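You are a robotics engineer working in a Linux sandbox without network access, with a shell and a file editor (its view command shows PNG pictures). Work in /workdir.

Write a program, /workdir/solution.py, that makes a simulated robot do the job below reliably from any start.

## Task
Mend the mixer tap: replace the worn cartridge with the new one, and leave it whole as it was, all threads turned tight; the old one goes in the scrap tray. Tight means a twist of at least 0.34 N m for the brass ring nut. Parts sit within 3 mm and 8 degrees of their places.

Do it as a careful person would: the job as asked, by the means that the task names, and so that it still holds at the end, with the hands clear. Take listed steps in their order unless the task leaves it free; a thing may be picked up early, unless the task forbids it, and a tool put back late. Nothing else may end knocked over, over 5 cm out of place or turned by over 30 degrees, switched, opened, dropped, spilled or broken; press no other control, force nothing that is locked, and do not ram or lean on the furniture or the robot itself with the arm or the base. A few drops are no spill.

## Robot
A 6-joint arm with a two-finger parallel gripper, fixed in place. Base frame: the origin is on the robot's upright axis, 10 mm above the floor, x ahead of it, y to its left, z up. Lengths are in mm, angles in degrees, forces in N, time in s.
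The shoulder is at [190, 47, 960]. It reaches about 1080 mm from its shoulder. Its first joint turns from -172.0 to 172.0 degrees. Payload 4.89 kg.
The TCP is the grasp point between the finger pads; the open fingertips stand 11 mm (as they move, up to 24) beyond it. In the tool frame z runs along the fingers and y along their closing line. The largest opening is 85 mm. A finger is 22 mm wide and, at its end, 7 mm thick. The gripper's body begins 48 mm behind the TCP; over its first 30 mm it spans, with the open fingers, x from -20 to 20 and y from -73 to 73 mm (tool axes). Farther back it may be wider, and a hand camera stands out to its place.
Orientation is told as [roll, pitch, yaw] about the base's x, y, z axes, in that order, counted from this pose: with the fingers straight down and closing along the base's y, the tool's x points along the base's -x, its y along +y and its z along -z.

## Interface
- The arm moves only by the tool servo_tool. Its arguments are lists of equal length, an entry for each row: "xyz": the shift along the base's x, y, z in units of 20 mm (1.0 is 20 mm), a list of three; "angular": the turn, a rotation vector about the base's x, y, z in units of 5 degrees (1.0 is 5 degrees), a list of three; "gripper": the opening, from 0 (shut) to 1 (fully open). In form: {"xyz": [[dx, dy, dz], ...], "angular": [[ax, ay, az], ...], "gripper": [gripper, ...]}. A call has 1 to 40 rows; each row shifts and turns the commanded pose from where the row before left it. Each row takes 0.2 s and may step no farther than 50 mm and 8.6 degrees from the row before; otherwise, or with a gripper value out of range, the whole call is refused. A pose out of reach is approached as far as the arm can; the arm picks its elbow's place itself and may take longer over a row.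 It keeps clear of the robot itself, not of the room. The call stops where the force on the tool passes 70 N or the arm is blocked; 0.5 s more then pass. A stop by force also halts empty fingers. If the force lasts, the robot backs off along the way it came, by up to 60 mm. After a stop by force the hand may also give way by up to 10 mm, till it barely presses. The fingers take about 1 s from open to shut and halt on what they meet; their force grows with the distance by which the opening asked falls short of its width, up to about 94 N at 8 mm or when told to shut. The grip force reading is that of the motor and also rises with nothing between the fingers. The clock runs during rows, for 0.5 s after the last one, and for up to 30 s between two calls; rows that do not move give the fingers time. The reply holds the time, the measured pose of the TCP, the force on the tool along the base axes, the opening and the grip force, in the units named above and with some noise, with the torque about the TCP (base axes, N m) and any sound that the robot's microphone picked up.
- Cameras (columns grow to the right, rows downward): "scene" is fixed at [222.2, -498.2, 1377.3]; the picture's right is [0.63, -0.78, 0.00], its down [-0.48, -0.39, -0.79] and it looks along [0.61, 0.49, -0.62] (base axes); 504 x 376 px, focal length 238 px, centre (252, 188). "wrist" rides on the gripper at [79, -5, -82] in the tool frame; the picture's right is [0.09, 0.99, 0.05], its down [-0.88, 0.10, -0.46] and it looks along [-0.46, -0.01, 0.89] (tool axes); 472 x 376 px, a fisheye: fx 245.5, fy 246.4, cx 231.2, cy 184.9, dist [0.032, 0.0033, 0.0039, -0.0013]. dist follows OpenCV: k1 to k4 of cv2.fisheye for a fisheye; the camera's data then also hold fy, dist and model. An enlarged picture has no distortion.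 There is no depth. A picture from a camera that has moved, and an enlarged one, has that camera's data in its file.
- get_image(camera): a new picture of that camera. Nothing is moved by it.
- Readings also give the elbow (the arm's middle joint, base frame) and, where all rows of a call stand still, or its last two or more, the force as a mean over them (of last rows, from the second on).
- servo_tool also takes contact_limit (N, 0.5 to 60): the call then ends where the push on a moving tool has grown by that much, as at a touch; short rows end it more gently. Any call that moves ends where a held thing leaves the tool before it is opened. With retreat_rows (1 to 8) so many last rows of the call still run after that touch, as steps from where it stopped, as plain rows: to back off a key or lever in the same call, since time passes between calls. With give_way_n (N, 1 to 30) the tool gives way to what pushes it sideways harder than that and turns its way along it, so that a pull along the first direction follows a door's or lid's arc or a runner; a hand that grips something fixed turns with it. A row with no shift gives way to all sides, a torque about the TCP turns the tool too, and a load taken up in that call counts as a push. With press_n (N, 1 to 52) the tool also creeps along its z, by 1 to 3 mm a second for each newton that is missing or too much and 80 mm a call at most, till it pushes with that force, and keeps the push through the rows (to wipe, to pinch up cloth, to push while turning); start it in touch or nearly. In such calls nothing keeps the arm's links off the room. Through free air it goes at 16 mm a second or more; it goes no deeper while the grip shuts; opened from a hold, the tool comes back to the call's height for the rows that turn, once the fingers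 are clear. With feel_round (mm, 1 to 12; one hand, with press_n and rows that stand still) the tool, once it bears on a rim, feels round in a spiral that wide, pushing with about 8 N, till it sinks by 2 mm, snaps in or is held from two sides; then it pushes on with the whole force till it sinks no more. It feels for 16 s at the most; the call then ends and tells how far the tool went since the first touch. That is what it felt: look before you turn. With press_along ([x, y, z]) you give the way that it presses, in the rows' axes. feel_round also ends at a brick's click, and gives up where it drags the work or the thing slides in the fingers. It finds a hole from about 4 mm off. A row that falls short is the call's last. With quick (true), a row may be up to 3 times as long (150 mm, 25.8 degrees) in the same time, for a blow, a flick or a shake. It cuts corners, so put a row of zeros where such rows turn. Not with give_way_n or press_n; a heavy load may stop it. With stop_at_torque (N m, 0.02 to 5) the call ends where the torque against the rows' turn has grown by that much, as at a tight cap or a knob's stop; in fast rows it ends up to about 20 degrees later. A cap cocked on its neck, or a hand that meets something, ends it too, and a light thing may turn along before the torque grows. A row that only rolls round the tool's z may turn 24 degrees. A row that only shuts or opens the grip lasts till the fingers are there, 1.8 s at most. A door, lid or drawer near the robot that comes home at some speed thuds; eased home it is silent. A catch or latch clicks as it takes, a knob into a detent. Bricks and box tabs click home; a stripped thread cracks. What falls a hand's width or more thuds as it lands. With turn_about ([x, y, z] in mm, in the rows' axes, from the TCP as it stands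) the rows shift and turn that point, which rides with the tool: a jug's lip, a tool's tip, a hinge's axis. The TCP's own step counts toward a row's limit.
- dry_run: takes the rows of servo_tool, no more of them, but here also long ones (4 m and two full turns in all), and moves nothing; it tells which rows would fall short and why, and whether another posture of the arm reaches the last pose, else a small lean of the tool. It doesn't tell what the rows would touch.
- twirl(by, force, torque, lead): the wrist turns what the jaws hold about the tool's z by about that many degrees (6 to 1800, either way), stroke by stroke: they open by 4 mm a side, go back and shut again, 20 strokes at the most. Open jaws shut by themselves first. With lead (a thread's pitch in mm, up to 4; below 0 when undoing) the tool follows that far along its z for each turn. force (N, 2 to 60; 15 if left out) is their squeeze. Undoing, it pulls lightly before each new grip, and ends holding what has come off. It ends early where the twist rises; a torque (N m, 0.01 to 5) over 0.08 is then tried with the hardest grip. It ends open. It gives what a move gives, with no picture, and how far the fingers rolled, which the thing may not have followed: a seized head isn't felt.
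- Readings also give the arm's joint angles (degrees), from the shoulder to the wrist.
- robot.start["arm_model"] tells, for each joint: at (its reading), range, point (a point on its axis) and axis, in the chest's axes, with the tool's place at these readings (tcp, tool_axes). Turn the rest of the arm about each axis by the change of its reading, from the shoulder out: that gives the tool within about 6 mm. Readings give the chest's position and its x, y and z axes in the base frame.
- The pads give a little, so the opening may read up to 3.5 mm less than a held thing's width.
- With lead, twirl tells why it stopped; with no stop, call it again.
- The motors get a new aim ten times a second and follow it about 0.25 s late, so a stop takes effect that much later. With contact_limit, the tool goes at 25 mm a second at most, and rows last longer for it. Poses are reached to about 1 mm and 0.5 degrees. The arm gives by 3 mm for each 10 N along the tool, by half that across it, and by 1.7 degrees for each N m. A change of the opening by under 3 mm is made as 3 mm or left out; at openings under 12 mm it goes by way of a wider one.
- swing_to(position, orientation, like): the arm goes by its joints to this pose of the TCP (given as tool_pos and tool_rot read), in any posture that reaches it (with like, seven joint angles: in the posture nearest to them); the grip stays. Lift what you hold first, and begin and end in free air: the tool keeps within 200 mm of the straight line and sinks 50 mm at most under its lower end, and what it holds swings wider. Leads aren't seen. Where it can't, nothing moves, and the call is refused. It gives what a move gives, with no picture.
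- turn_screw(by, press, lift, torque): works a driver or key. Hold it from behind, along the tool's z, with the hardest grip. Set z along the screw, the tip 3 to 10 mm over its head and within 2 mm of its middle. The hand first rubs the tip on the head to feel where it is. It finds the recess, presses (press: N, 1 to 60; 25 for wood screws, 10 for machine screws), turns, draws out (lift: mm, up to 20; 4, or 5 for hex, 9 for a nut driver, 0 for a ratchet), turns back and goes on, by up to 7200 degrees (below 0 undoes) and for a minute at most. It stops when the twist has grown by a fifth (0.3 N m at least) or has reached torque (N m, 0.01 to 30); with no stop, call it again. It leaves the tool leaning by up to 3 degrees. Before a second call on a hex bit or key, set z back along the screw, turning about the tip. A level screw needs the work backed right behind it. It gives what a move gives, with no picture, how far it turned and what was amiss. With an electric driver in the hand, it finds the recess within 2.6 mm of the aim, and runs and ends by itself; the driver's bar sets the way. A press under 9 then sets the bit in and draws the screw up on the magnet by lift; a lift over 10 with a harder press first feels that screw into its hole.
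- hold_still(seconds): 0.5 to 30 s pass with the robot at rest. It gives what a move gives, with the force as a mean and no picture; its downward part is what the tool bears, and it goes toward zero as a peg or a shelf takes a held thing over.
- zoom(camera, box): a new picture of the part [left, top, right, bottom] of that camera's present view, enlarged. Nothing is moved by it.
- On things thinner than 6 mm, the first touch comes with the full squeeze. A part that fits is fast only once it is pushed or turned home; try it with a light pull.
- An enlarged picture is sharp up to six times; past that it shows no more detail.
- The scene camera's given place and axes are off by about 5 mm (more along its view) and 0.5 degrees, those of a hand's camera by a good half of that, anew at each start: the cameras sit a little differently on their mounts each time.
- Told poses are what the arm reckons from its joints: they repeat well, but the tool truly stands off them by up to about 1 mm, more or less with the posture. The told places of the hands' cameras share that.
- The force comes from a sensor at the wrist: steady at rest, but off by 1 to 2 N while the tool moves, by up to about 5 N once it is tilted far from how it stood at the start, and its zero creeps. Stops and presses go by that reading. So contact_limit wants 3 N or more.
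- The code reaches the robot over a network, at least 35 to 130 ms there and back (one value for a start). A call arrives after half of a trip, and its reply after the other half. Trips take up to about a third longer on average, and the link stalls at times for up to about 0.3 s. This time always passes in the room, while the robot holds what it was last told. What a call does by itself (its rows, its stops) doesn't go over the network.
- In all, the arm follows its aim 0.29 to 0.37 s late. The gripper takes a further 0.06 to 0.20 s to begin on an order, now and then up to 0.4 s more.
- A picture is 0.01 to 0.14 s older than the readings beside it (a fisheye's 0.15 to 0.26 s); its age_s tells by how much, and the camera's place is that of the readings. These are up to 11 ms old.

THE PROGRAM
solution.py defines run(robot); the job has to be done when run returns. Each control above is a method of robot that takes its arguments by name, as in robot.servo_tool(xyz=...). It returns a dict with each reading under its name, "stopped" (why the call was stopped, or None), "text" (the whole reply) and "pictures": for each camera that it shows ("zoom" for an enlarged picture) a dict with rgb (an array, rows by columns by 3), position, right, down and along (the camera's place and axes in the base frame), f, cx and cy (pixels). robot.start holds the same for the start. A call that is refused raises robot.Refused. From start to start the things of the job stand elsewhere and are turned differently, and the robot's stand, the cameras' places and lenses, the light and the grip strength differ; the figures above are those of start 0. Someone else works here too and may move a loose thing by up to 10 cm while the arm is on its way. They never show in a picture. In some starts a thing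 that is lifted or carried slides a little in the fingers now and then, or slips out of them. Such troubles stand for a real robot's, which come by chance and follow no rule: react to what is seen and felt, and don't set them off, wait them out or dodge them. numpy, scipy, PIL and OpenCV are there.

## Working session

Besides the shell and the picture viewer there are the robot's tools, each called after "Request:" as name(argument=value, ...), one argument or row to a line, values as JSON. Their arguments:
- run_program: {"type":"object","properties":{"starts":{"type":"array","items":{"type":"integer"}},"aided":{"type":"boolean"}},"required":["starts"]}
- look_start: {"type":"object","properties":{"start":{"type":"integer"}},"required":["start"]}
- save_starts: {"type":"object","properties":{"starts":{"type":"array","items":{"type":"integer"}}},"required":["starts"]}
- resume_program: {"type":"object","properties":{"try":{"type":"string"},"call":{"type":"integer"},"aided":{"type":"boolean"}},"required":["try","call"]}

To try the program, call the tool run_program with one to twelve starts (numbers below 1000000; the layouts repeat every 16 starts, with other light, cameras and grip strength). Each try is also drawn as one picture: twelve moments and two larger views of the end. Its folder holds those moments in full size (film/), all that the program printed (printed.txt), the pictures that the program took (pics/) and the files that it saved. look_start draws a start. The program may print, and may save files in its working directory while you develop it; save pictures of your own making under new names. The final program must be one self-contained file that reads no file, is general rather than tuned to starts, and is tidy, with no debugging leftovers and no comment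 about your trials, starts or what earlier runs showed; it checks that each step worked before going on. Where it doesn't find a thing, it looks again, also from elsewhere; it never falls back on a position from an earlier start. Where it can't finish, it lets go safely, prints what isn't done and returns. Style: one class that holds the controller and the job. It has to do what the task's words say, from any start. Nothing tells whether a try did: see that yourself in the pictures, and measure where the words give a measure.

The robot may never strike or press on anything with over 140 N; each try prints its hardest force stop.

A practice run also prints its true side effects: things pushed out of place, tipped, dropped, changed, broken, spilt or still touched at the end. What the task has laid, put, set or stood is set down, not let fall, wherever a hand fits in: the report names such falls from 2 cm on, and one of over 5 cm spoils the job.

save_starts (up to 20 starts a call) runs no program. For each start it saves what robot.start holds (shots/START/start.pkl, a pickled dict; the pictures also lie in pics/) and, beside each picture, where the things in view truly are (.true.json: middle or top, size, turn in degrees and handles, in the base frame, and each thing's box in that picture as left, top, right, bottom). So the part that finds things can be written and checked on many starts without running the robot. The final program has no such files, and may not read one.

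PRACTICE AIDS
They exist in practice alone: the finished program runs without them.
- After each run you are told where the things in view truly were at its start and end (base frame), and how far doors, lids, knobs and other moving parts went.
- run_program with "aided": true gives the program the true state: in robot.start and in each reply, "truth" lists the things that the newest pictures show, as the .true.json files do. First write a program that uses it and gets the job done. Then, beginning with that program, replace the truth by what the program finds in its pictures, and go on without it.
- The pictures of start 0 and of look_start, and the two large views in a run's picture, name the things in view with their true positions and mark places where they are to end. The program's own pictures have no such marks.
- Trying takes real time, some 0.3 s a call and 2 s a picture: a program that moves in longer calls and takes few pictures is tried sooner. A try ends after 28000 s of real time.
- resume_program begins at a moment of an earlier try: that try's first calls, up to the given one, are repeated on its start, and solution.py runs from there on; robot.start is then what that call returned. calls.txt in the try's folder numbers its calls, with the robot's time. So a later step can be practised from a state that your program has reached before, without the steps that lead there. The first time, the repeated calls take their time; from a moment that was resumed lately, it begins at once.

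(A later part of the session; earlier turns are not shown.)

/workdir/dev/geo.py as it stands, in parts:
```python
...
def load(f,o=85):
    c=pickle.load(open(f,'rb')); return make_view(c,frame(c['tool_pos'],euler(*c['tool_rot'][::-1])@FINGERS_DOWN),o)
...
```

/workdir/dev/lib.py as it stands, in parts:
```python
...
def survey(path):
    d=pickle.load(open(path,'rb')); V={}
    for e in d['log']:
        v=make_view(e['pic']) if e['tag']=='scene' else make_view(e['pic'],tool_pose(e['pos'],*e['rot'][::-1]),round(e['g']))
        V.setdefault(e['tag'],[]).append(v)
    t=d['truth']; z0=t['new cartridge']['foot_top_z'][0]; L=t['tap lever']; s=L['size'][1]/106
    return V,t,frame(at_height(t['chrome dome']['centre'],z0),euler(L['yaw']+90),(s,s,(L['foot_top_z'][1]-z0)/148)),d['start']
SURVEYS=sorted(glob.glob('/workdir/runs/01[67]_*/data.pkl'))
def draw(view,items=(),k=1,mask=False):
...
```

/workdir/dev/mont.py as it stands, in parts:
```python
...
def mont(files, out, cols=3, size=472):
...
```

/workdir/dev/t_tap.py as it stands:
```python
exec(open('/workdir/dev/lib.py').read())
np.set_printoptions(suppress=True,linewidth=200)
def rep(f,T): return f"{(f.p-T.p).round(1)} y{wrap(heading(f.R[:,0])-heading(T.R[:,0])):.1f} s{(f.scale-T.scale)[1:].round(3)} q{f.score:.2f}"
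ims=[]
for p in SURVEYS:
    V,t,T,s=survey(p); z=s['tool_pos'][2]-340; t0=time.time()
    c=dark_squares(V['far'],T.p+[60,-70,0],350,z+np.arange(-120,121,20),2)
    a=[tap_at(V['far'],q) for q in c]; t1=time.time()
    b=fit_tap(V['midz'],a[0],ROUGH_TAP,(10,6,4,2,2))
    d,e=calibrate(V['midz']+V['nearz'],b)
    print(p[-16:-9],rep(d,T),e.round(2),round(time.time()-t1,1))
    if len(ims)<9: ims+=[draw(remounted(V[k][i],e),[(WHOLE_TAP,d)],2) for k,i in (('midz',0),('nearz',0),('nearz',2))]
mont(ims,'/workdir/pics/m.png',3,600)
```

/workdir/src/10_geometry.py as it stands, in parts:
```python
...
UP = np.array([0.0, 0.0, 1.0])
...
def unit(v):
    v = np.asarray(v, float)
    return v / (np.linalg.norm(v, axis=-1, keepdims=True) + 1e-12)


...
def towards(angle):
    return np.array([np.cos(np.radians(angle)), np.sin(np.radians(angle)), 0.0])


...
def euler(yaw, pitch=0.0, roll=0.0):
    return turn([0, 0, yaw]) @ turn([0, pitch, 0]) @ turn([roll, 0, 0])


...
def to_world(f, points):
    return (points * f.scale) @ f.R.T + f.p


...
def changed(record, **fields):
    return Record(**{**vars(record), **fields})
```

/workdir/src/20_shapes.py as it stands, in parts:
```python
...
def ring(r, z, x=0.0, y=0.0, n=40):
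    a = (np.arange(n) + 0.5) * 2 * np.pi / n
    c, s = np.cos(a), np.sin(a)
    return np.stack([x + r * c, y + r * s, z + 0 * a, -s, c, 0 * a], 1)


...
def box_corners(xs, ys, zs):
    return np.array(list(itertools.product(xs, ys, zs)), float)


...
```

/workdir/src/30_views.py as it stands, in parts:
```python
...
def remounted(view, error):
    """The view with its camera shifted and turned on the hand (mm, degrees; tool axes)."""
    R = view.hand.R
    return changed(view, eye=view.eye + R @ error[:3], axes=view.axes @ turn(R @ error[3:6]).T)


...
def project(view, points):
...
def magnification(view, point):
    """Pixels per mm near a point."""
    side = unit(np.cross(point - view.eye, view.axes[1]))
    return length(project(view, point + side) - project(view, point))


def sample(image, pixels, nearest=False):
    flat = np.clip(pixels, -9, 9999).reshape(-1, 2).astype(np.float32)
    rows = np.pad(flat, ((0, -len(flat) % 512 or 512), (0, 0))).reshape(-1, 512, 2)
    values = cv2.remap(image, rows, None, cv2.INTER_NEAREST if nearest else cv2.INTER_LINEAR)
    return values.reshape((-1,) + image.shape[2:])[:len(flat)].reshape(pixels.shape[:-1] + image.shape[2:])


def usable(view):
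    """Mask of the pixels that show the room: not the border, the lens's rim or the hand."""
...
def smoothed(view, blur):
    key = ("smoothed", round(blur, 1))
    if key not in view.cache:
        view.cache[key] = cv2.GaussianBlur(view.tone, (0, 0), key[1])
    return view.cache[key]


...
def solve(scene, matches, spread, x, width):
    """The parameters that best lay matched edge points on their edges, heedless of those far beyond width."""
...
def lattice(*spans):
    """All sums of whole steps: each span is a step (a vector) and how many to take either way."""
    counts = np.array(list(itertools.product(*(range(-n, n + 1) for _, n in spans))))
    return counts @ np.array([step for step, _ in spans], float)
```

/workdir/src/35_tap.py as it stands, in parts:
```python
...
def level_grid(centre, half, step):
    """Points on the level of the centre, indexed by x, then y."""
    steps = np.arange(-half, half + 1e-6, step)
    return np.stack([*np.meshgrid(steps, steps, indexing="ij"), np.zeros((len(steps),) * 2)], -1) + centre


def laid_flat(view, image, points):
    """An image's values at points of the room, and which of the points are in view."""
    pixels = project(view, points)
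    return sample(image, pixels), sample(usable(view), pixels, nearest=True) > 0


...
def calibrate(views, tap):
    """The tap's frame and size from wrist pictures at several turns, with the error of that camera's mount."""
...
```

```bash
cd /workdir
cat > src/40_table.py <<'EOF'


# ----------------------------------------------- the table and its clutter

def chroma(tone):
    return np.stack([tone[..., 0] - tone[..., 1], tone[..., 2] - tone[..., 1]], -1)


def disc(radius):
    return cv2.getStructuringElement(cv2.MORPH_ELLIPSE, (2 * int(radius) + 1,) * 2)


def bare_table(view, tap):
    """Mask of the pixels that show the table top: smooth patches coloured like the table round the tap."""
    if "table" not in view.cache:
        tone, room = smoothed(view, 1.0), usable(view) > 0
        fine = tone - smoothed(view, 3.0)
        rough = cv2.GaussianBlur(np.sqrt(sum((g * g).sum(2) for g in np.gradient(fine, axis=(0, 1)))), (0, 0), 0.8)
        around = project(view, to_world(tap, np.vstack([ring(r, 0, n=80)[:, :3] for r in (105, 125, 150)])))
        around = around[sample(usable(view), around, nearest=True) > 0]
        labels, count = ndimage.label(room & (rough < 2.2 * np.percentile(rough[room], 25) + 0.25))
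        hits = sample(labels.astype(np.float32), around, nearest=True).astype(int)
        mask = np.zeros(room.shape, bool)
        if hits.any():
            main = labels == np.bincount(hits[hits > 0]).argmax()
            cells = tuple(np.clip(np.dstack([chroma(tone) / 3 + 40, (tone[..., 1] - 340) / 12]), 0, 79).astype(int).transpose(2, 0, 1))
            common = np.zeros((80, 80, 80))
            np.add.at(common, tuple(c[main] for c in cells), 1 / main.sum())
            alike = room & (ndimage.maximum_filter(common, 3)[cells] > 0.002)
            patches = np.arange(count + 1)
            good = (ndimage.mean(alike, labels, patches) > 0.8) & (np.bincount(labels.ravel()) > 150) & (patches > 0)
            mask = ndimage.binary_dilation(good[labels] & alike, iterations=4, mask=alike)
        view.cache["table"] = mask.astype(np.uint8)
    return view.cache["table"]
EOF
cat > /tmp/t.py <<'EOF'
exec(open('/workdir/dev/lib.py').read())
ims=[]
for p in SURVEYS[:12]:
    V,t,T,s=survey(p); v=V['mid'][2]; t0=time.time(); m=bare_table(v,T); im=draw(v)
    cv2.drawContours(im,cv2.findContours(m,cv2.RETR_LIST,cv2.CHAIN_APPROX_NONE)[0],-1,(255,0,255),1); im[::6,::6][m[::6,::6]>0]=(255,0,255)
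    ims.append(im)
print(time.time()-t0)
cv2.imwrite('pics/m.png',np.vstack([np.hstack(ims[i:i+4]) for i in (0,4,8)]))
EOF
python3 /tmp/t.py
```

```text
0.02679729461669922
```

View /workdir/pics/m.png

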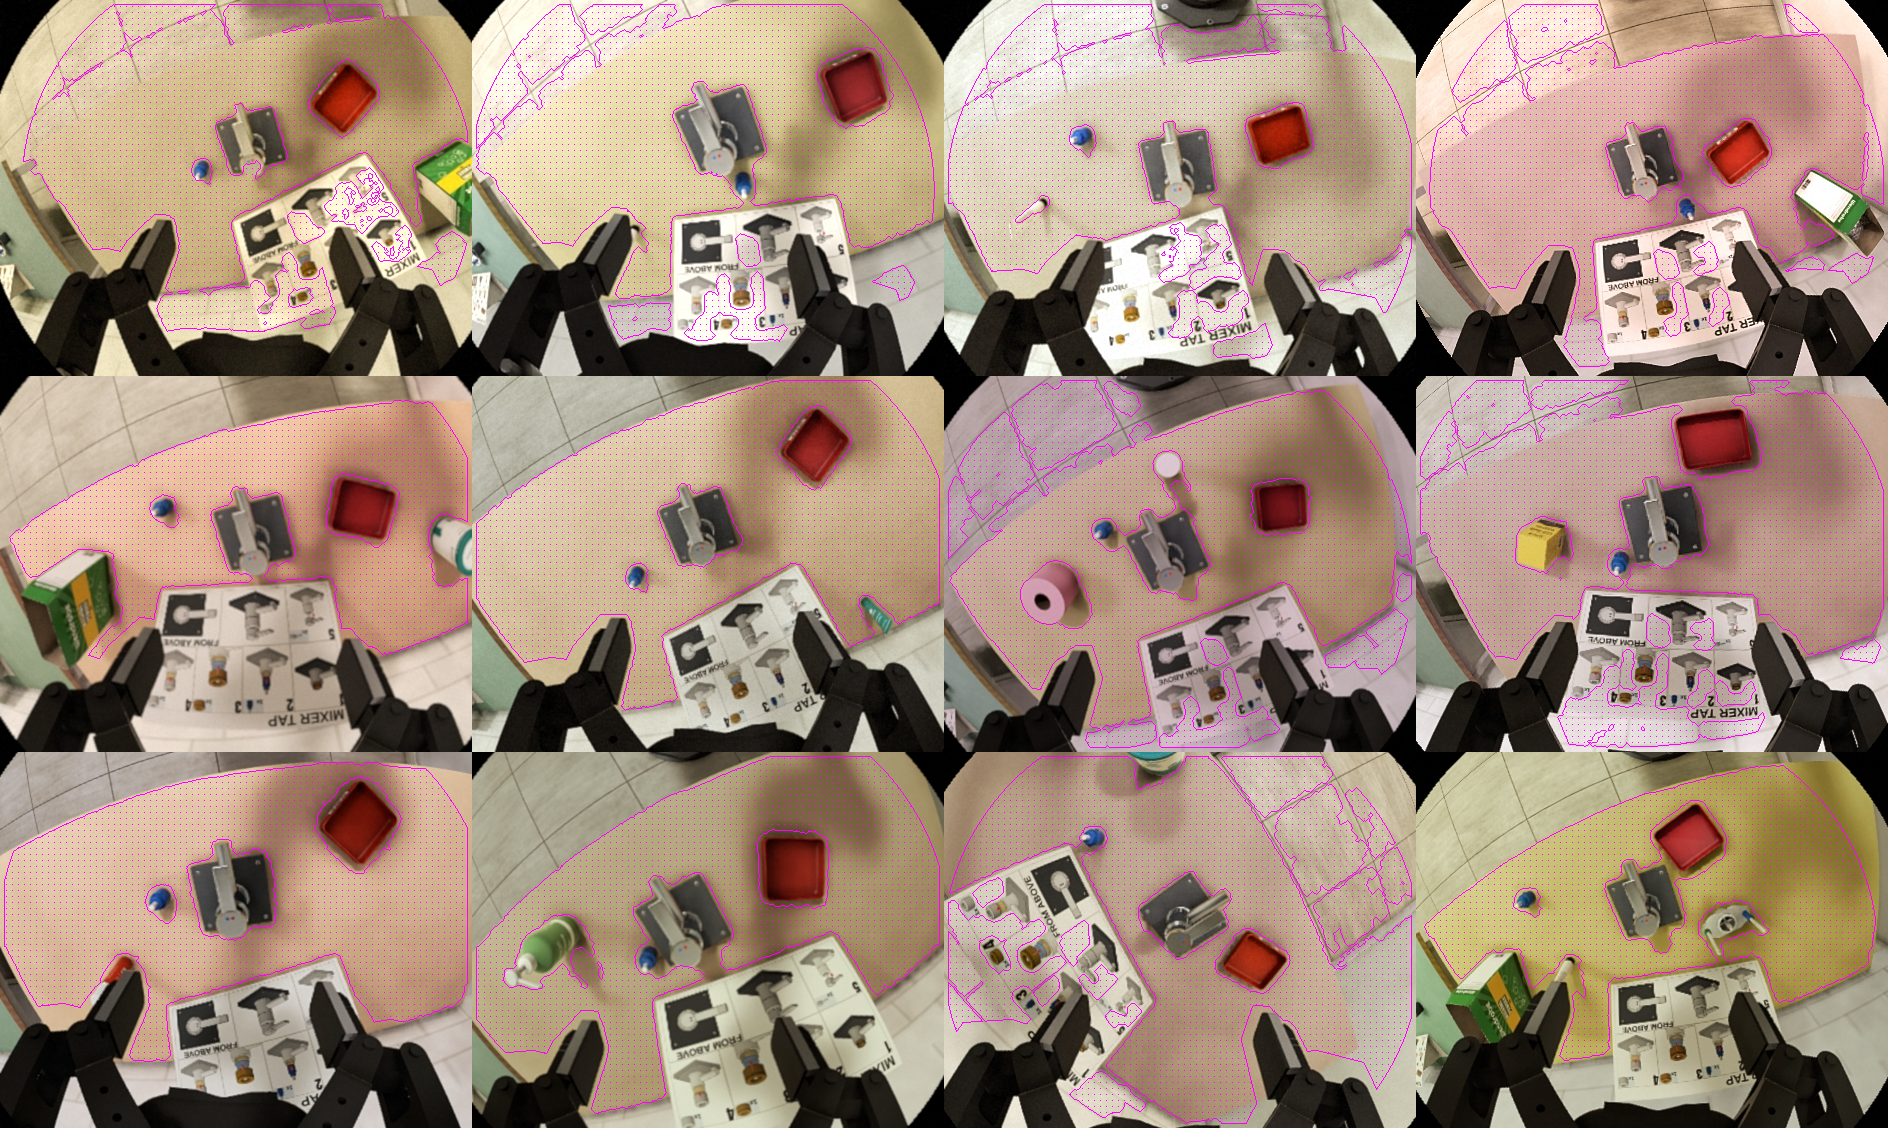

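```bash
cd /workdir; python3 - <<'EOF'
s=open('src/40_table.py').read()
s=s[:s.index('def bare_table')]+'''def bare_table(view, samples):
    """Mask of the pixels that show the table top: the smooth patches that hold, and are coloured like,
    most of some sample points on it. Shadows count as table."""
    tone, room = smoothed(view, 1.0), usable(view) > 0
    fine = tone - smoothed(view, 3.0)
    rough = cv2.GaussianBlur(np.sqrt(sum((g * g).sum(2) for g in np.gradient(fine, axis=(0, 1)))), (0, 0), 0.8)
    smooth = room & (rough < 2.2 * np.percentile(rough[room], 25) + 0.25)
    pixels = project(view, samples)
    pixels = pixels[sample(smooth.astype(np.uint8), pixels, nearest=True) > 0]
    if len(pixels) < 12:
        return np.zeros(room.shape, np.uint8)
    spots = tuple(np.rint(pixels).astype(int).T[::-1])
    tint, light = chroma(smoothed(view, 1.4)), tone.mean(2)
    shade = np.dstack([np.ones(room.shape), np.clip(light - np.median(light[spots]), -70, 25) / 20])
    trend = np.array([np.median(tint[spots], 0), [0, 0]])
    for _ in range(6):
        weighted = shade[spots].T / (1 + ((tint[spots] - shade[spots] @ trend) ** 2).sum(1)) ** 2
        trend = np.linalg.solve(weighted @ shade[spots] + np.diag([1e-6, 0.3]), weighted @ tint[spots])
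    alike = room & (np.linalg.norm(tint - shade @ trend, axis=2) < 4.5 - 1.2 * np.minimum(shade[..., 1], 0))
    labels, count = ndimage.label(ndimage.binary_opening(smooth & alike, iterations=2))
    good = np.bincount(labels[spots], minlength=count + 1) > 0.08 * len(pixels)
    return ndimage.binary_dilation(good[labels] & (labels > 0), iterations=3, mask=alike).astype(np.uint8)
'''
open('src/40_table.py','w').write(s)
s=open('/tmp/t.py').read()
s=s.replace("bare_table(v,T)","bare_table(v,to_world(T,np.vstack([ring(r,0,n=80)[:,:3] for r in (105,125,150)])))")
open('/tmp/t.py','w').write(s)
EOF
python3 /tmp/t.py
```

```text
0.02444601058959961
```

View /workdir/pics/m.png

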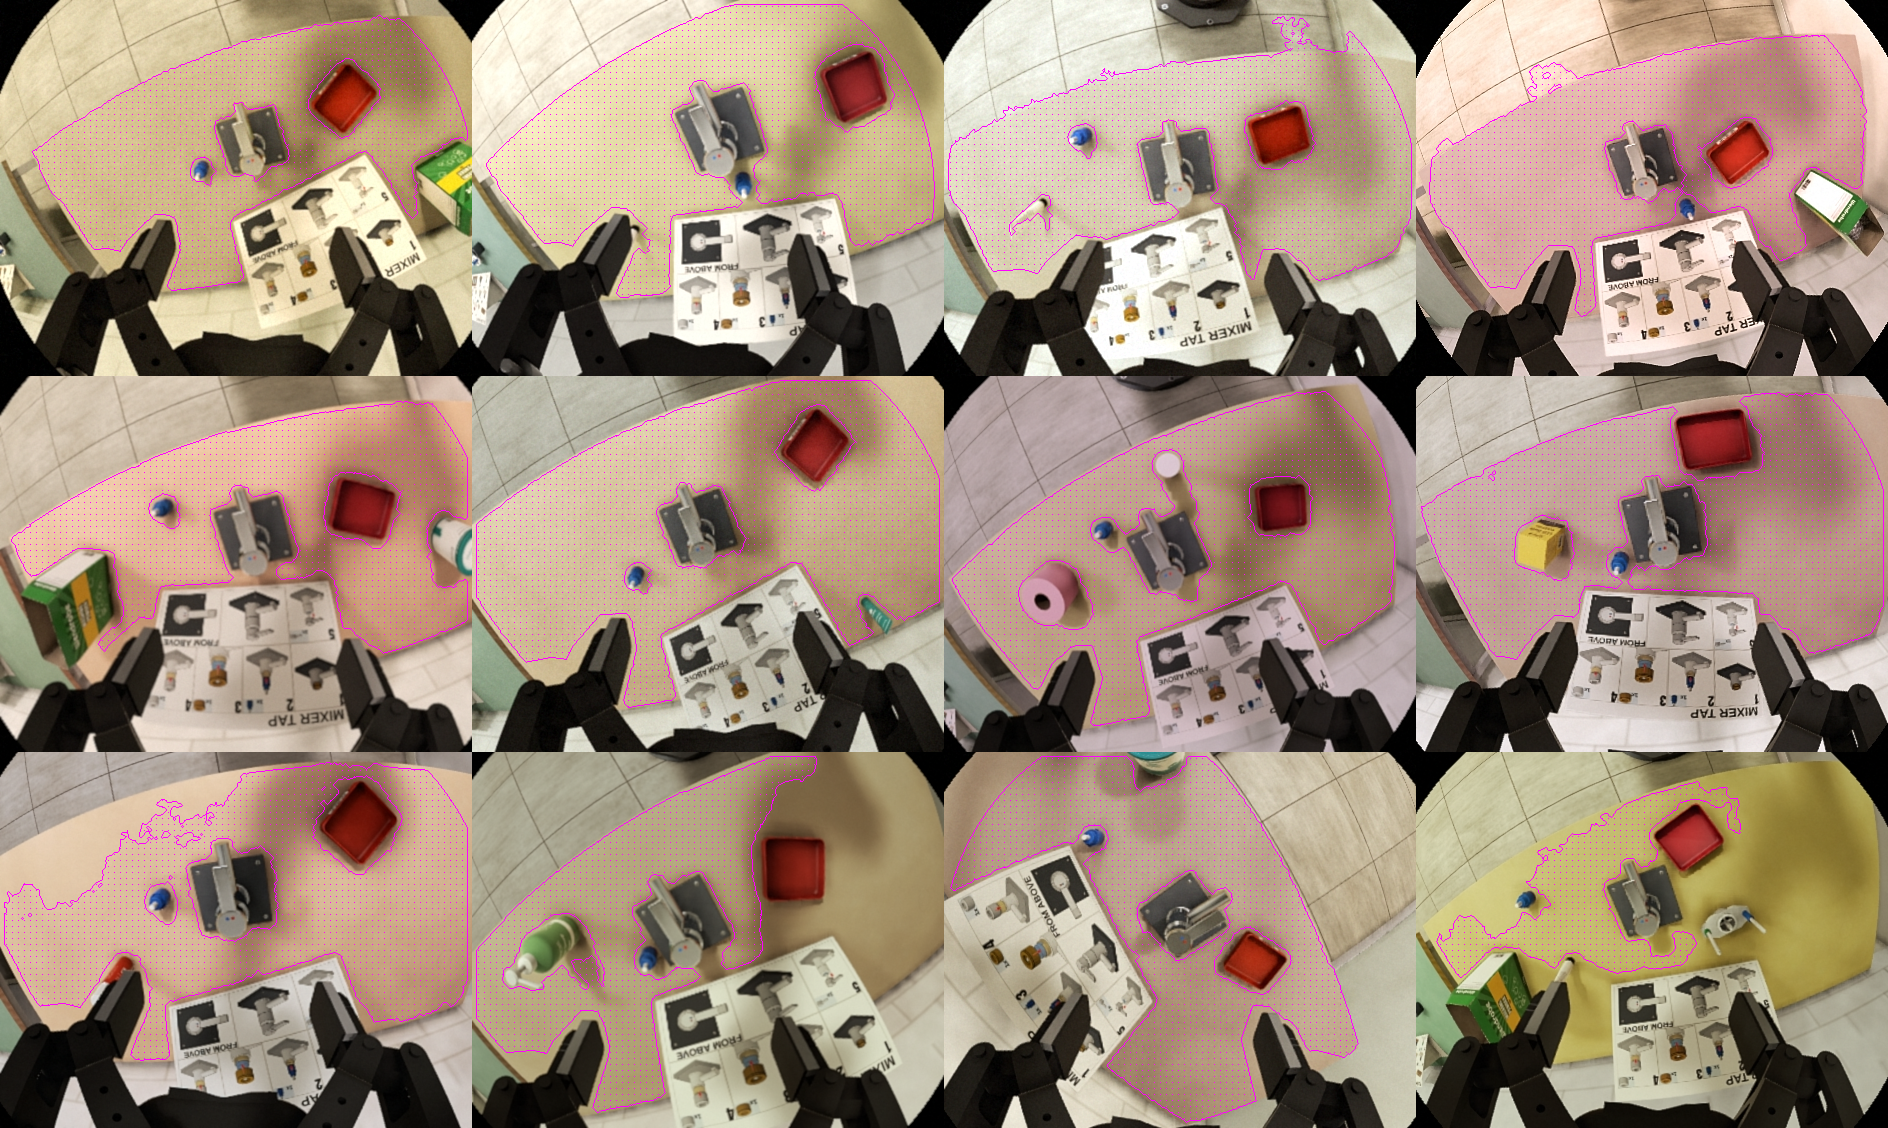

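```bash
cd /workdir; python3 - <<'EOF'
s=open('src/40_table.py').read()
s=s[:s.index('def bare_table')]+'''def smooth_pixels(view):
    room, fine = usable(view) > 0, smoothed(view, 1.0) - smoothed(view, 3.0)
    rough = cv2.GaussianBlur(np.sqrt(sum((g * g).sum(2) for g in np.gradient(fine, axis=(0, 1)))), (0, 0), 0.8)
    return room & (rough < 2.2 * np.percentile(rough[room], 25) + 0.25)


def tinted_like(view, spots):
    """Which pixels have the tint of most of the spots, allowing for shade and for sheen."""
    tint, light = chroma(smoothed(view, 1.4)), smoothed(view, 1.0).mean(2)
    shade = np.clip(light - np.median(light[spots]), -70, 25) / 20
    v, u = (np.indices(light.shape) - np.mean(spots, 1)[:, None, None]) / 200
    terms = np.dstack([np.ones(light.shape), shade, u, v, u * u / 2, u * v / 2, v * v / 2])
    trend = np.zeros((7, 2))
    trend[0] = np.median(tint[spots], 0)
    for _ in range(4):
        weighted = terms[spots].T / (1 + ((tint[spots] - terms[spots] @ trend) ** 2).sum(1) / 4) ** 2
        trend = np.linalg.solve(weighted @ terms[spots] + np.diag([1e-6] + [1.0] * 6), weighted @ tint[spots])
    return (usable(view) > 0) & (np.linalg.norm(tint - terms @ trend, axis=2) < 4.5 - 1.5 * np.minimum(shade, 0))


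def bare_table(view, samples):
    """Mask of the pixels that show the table top, given points that mostly lie on it."""
    smooth = smooth_pixels(view)
    pixels = project(view, samples)
    pixels = pixels[sample(smooth.astype(np.uint8), pixels, nearest=True) > 0]
    seeds = spots = tuple(np.rint(pixels).astype(int).T[::-1])
    mask = np.zeros_like(smooth)
    for _ in range(3):
        if len(spots[0]) < 12:
            break
        alike = tinted_like(view, spots)
        labels, count = ndimage.label(ndimage.binary_opening(smooth & alike, iterations=2))
        good = (np.bincount(labels[seeds], minlength=count + 1) > 0.05 * len(pixels))[labels] & (labels > 0)
        spots = tuple(np.argwhere(good)[::37].T)
        mask = ndimage.binary_dilation(good, iterations=3, mask=alike)
    return mask.astype(np.uint8)


CELL = 5.0
LEVELS = np.arange(0, 420, CELL)


def cells_of(chart, points):
    steps = np.rint((points[..., :2] - chart.grid[0, 0, :2]) / CELL).astype(int)
    return tuple(np.moveaxis(np.clip(steps, 0, len(chart.grid) - 1), -1, 0))


def filled_hull(mask):
    hull = np.zeros(mask.shape, np.uint8)
    if mask.any():
        cv2.fillConvexPoly(hull, cv2.convexHull(np.argwhere(mask)[:, ::-1].astype(np.int32)), 1)
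    return hull > 0


def chart_table(views, tap):
    """Maps the table round the tap: where its top is, and how high the things on it may stand.

    A point is free where some view shows the bare table behind it.
    """
    grid = level_grid(tap.p, 550, CELL)
    samples = to_world(tap, np.vstack([ring(r, 0, n=60)[:, :3] for r in (105, 125, 150, 200, 260)]))
    masks = [bare_table(view, samples) for view in views]
    bare, seen = np.sum([laid_flat(view, mask, grid) for view, mask in zip(views, masks)], 0)
    top = filled_hull(ndimage.binary_opening(bare >= np.maximum(2, 0.6 * seen), iterations=3))
    cells = np.nonzero(top & (bare == 0))
    columns = grid[cells][:, None] + LEVELS[:, None] * UP
    free = np.any([sample(cv2.erode(mask, disc(1)), project(view, columns), nearest=True) > 0
                   for view, mask in zip(views, masks)], 0)
    heights = np.zeros(top.shape)
    heights[cells] = np.where(free.any(1), LEVELS[free.argmax(1)], LEVELS[-1])
    return Record(grid=grid, top=top, heights=heights, inset=ndimage.distance_transform_edt(top) * CELL)
'''
open('src/40_table.py','w').write(s)
EOF
cat >> dev/lib.py <<'EOF'
def calibrated(path):
    import os
    V,t,T,s=survey(path); c=path.replace('data.pkl','cal.pkl')
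    if not os.path.exists(c): pickle.dump(calibrate(V['midz']+V['nearz'],T),open(c,'wb'))
    T,e=pickle.load(open(c,'rb'))
    return {k:[v if k=='scene' else remounted(changed(v,cache={}),e) for v in vs] for k,vs in V.items()},t,T,s
def draw_chart(ch,t=None,H=None):
    H=ch.heights if H is None else H
    im=cv2.applyColorMap(np.clip(H*0.75,0,255).astype(np.uint8),cv2.COLORMAP_TURBO); im[H==0]=200; im[~ch.top&(H==0)]=90
    im=cv2.resize(im,None,fx=2,fy=2,interpolation=cv2.INTER_NEAREST)
    for n,x in (t or {}).items():
        c=np.array(x.get('centre') or x['top']); q=c+box_corners((-x['size'][0]/2,x['size'][0]/2),(-x['size'][1]/2,x['size'][1]/2),(0,))@euler(x['yaw']).T
        q=((q[[0,1,3,2]]-ch.grid[0,0])[:,1::-1]/CELL*2+1).astype(np.int32); cv2.polylines(im,[q],True,(0,0,0))
        if len(x['size'])>2 and n not in('tap lever','chrome dome'):
            m=np.zeros(im.shape[:2],np.uint8); cv2.fillPoly(m,[q],1); m=m[::2,::2]>0
            cv2.putText(im,f"{x['size'][2]:.0f}/{H[m].max() if m.any() else -1:.0f}",tuple(int(a) for a in q.max(0)),0,0.38,(0,0,0))
    return im
EOF
cat > /tmp/t.py <<'EOF'
exec(open('/workdir/dev/lib.py').read())
ims=[]
for p in SURVEYS[:12]:
    V,t,T,s=calibrated(p); t0=time.time(); ch=chart_table(V['far']+V['mid']+V['near'],T); ims.append(draw_chart(ch,t))
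print(time.time()-t0)
cv2.imwrite('pics/m.png',np.vstack([np.hstack(ims[i:i+4]) for i in (0,4,8)]))
EOF
python3 /tmp/t.py
```

```text
0.7460799217224121
```

View /workdir/pics/m.png

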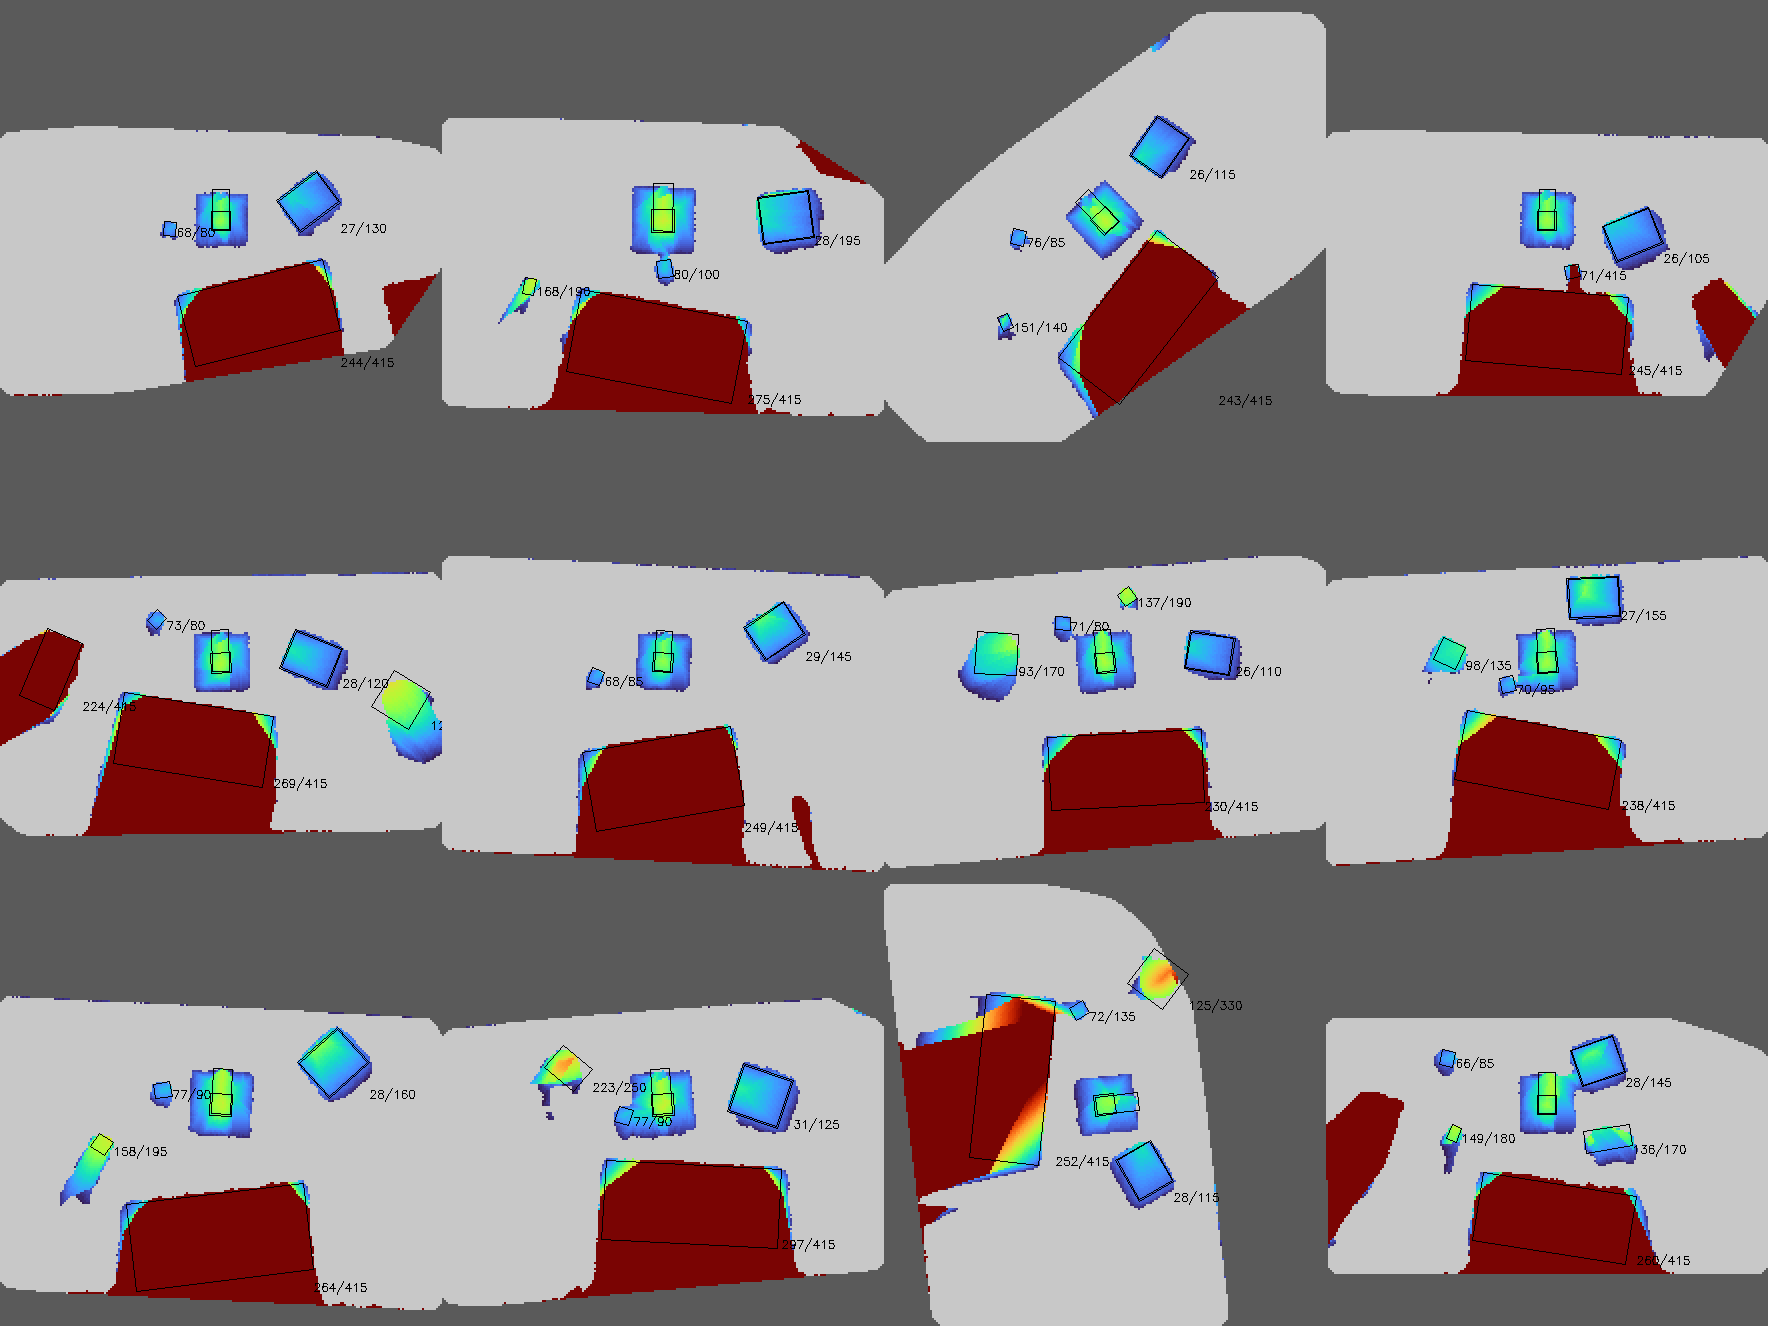

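```bash
cd /workdir; python3 - <<'EOF'
s=open('src/40_table.py').read()
s=s.replace('''def chart_table(views, tap):''','''def likeness(views, points):
    """How alike a patch of points looks in the views: the mean correlation of their pairs."""
    patches = [laid_flat(view, smoothed(view, 1.4)[..., 1], points) for view in views]
    pairs = [(a[p & q], b[p & q]) for (a, p), (b, q) in itertools.combinations(patches, 2) if (p & q).mean() > 0.25]
    return np.mean([unit(a - a.mean()) @ unit(b - b.mean()) for a, b in pairs]) if pairs else 0.0


def lean_board(views, grid, heights, tap):
    """Lowers the largest blot of the map, the leaflet, to the slope that its print shows."""
    labels, count = ndimage.label(ndimage.binary_opening(heights > 0, disc(7)))
    behind = np.bincount(labels[np.linalg.norm(grid - to_world(tap, np.array([250, 0, 0])), axis=2) < 200], minlength=2)
    if not count or behind[1:].max() < 500:
        return
    board = labels == 1 + behind[1:].argmax()
    points = grid[board]
    normals = [tap.R @ towards(angle) for angle in range(-40, 41)]
    back = max(normals, key=lambda n: (points @ n < (points @ n).min() + 14).sum())
    foot = points[points @ back < (points @ back).min() + 14].mean(0)
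    across = lattice((4 * np.cross(UP, back), 35), (4 * UP, 16)) + 80 * UP
    fits = [(likeness(views, foot + across + np.outer(offset + across[:, 2] * lean, back)), offset, lean)
            for offset in range(-24, 25, 6) for lean in np.arange(0.1, 1.01, 0.075)]
    match, offset, lean = max(fits)
    DBG.append((round(match, 2), offset, round(lean, 2)))
    if match > 0.55:
        near = ndimage.binary_dilation(board, disc(2))
        heights[near] = np.minimum(heights[near], 25 + np.maximum((grid[near] - foot) @ back - offset, 0) / (0.9 * lean))


DBG = []
def chart_table(views, tap):''').replace("    return Record(grid=grid, top","    lean_board([view for view in views if view.eye[2] > tap.p[2] + 350], grid, heights, tap)\n    return Record(grid=grid, top")
open('src/40_table.py','w').write(s)
EOF
cat > /tmp/t.py <<'EOF'
exec(open('/workdir/dev/lib.py').read())
ims=[]
for p in SURVEYS:
    V,t,T,s=calibrated(p); t0=time.time(); ch=chart_table(V['far']+V['mid']+V['near'],T); print([float(x) for x in DBG[-1]],t['leaflet']['size'],t['scrap']['size'],(np.array(t['scrap']['size'])/T.scale[0]).round(),round(time.time()-t0,1))
    if len(ims)<12:
      for v in (V['mid'][0],V['mid'][2],V['near'][2]):
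        c=project(v,np.array(t['scrap']['top'])); h=int(100*magnification(v,np.array(t['scrap']['top']))); ims.append(cv2.getRectSubPix(v.rgb[...,::-1].copy(),(2*h,2*h),tuple(c)))
mont(ims,'pics/m.png',6,300)
EOF
python3 /tmp/t.py; sed -i '/DBG/d' src/40_table.py
```

```text
[0.97, -6.0, 0.55] [374.0, 182.0, 244.0] [120.0, 92.0] [128.  98.] 1.2
[0.97, 0.0, 0.55] [422.0, 207.0, 275.0] [123.0, 113.0] [111. 102.] 1.2
[0.97, 0.0, 0.55] [403.0, 192.0, 243.0] [116.0, 93.0] [114.  91.] 1.0
[0.98, 0.0, 0.55] [392.0, 192.0, 245.0] [120.0, 92.0] [128.  98.] 1.1
[0.95, -6.0, 0.55] [378.0, 179.0, 269.0] [121.0, 99.0] [123. 101.] 1.2
[0.98, 0.0, 0.55] [375.0, 200.0, 249.0] [114.0, 93.0] [121.  99.] 1.0
[0.97, 0.0, 0.55] [385.0, 182.0, 230.0] [108.0, 89.0] [110.  91.] 1.1
[0.97, -6.0, 0.55] [392.0, 176.0, 238.0] [124.0, 95.0] [121.  93.] 1.1
[0.98, 0.0, 0.62] [445.0, 217.0, 264.0] [127.0, 112.0] [117. 103.] 1.1
[0.95, 0.0, 0.47] [439.0, 198.0, 297.0] [125.0, 118.0] [116. 110.] 1.1
[0.97, -6.0, 0.55] [411.0, 175.0, 252.0] [113.0, 95.0] [113.  95.] 1.1
[0.95, 6.0, 0.4] [387.0, 173.0, 260.0] [107.0, 92.0] [111.  95.] 1.1
[0.96, 0.0, 0.47] [397.0, 192.0, 247.0] [110.0, 97.0] [107.  94.] 1.1
```

View /workdir/pics/m.png

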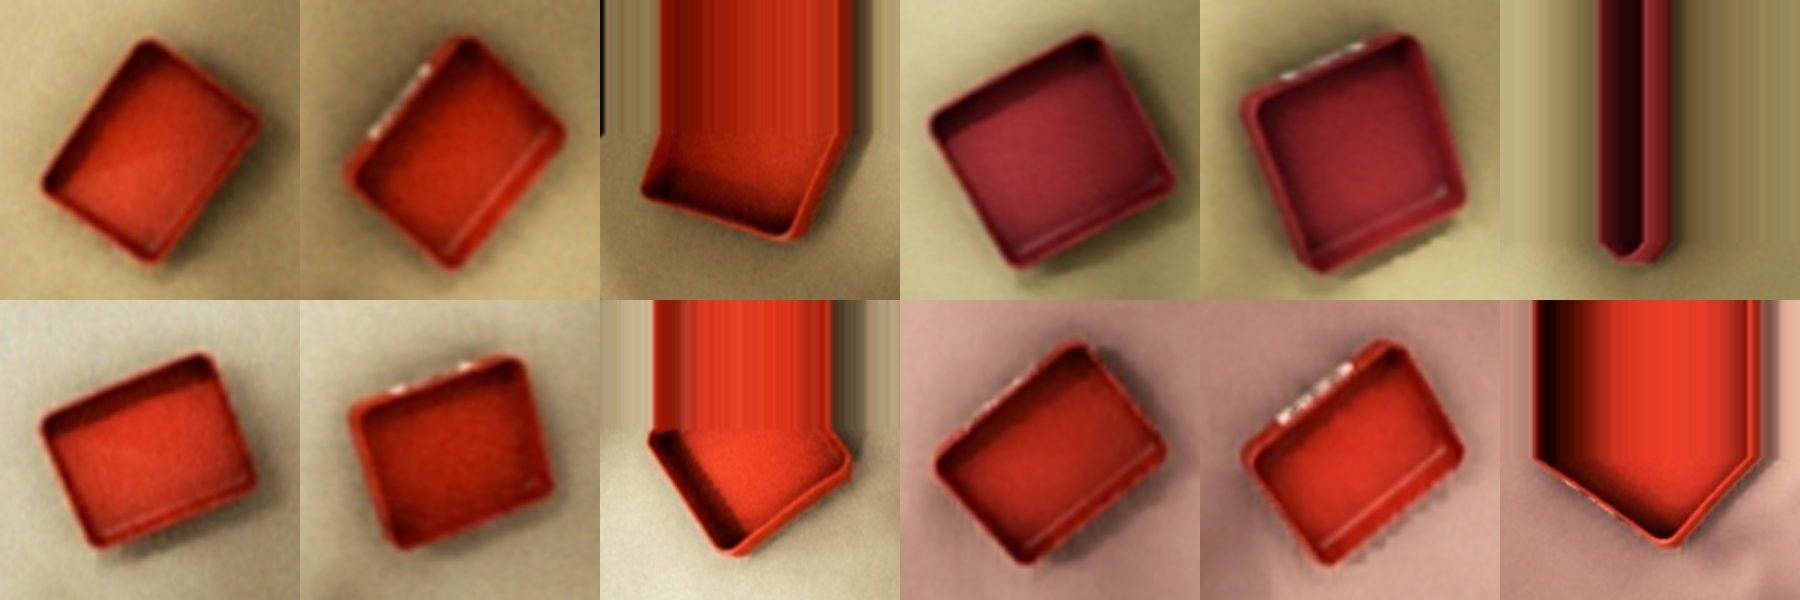

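```bash
cd /workdir; python3 - <<'EOF'
import pickle, numpy as np
np.set_printoptions(suppress=True)
s=pickle.load(open('shots/0/start.pkl','rb')); m=s['arm_model']
for k in m: print(k, np.array(m[k]).round(2).tolist() if not isinstance(m[k],str) else m[k])
print(s['elbow'])
EOF
grep -h "would meet\|out of reach" runs/016_start*/printed.txt | cut -c1-400 | head -5
```

```text
at [-70.04, -14.45, 0.0, 100.81, 86.34, 89.93, -70.12]
range [[-170.0, 170.0], [-95.0, 112.0], [0.0, 0.0], [2.0, 164.0], [-66.0, 273.0], [-170.0, 170.0], [-175.0, 175.0]]
point [[60.0, 0.0, 0.0], [189.7, 47.1, 0.0], [189.7, 47.1, 0.0], [30.4, 102.1, 411.6], [163.9, -265.6, 436.4], [283.3, -222.3, 436.4], [317.5, -316.2, 336.4]]
axis [[0.0, 0.0, 1.0], [0.94, 0.34, 0.0], [0.0, 0.0, 0.0], [0.94, 0.34, 0.0], [-0.94, -0.34, 0.0], [-0.34, 0.94, 0.0], [0.0, 0.0, -1.0]]
out of reach, approached as far as the arm can: row 11 (row 11: joint 3 at its end (1 is at the shoulder); short by 9.0 mm and 1.0 degrees)
    if s.last['stopped'] or 'out of reach' in s.last['text']: print(s.last['text']); raise RuntimeError
out of reach, approached as far as the arm can: row 10 (row 10: the arm would meet the robot's body; short by 9.0 mm and 4.0 degrees)
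    if s.last['stopped'] or 'out of reach' in s.last['text']: print(s.last['text']); raise RuntimeError
out of reach, approached as far as the arm can: row 9 (row 9: joint 3 at its end (1 is at the shoulder); short by 12.0 mm and 1.0 degrees)Traceback (most recent call last):
  File "<stdin>", line 4, in <module>
numpy._core._exceptions._UFuncOutputCastingError: Cannot cast ufunc 'multiply' output from dtype('float64') to dtype('bool') with casting rule 'same_kind'
```

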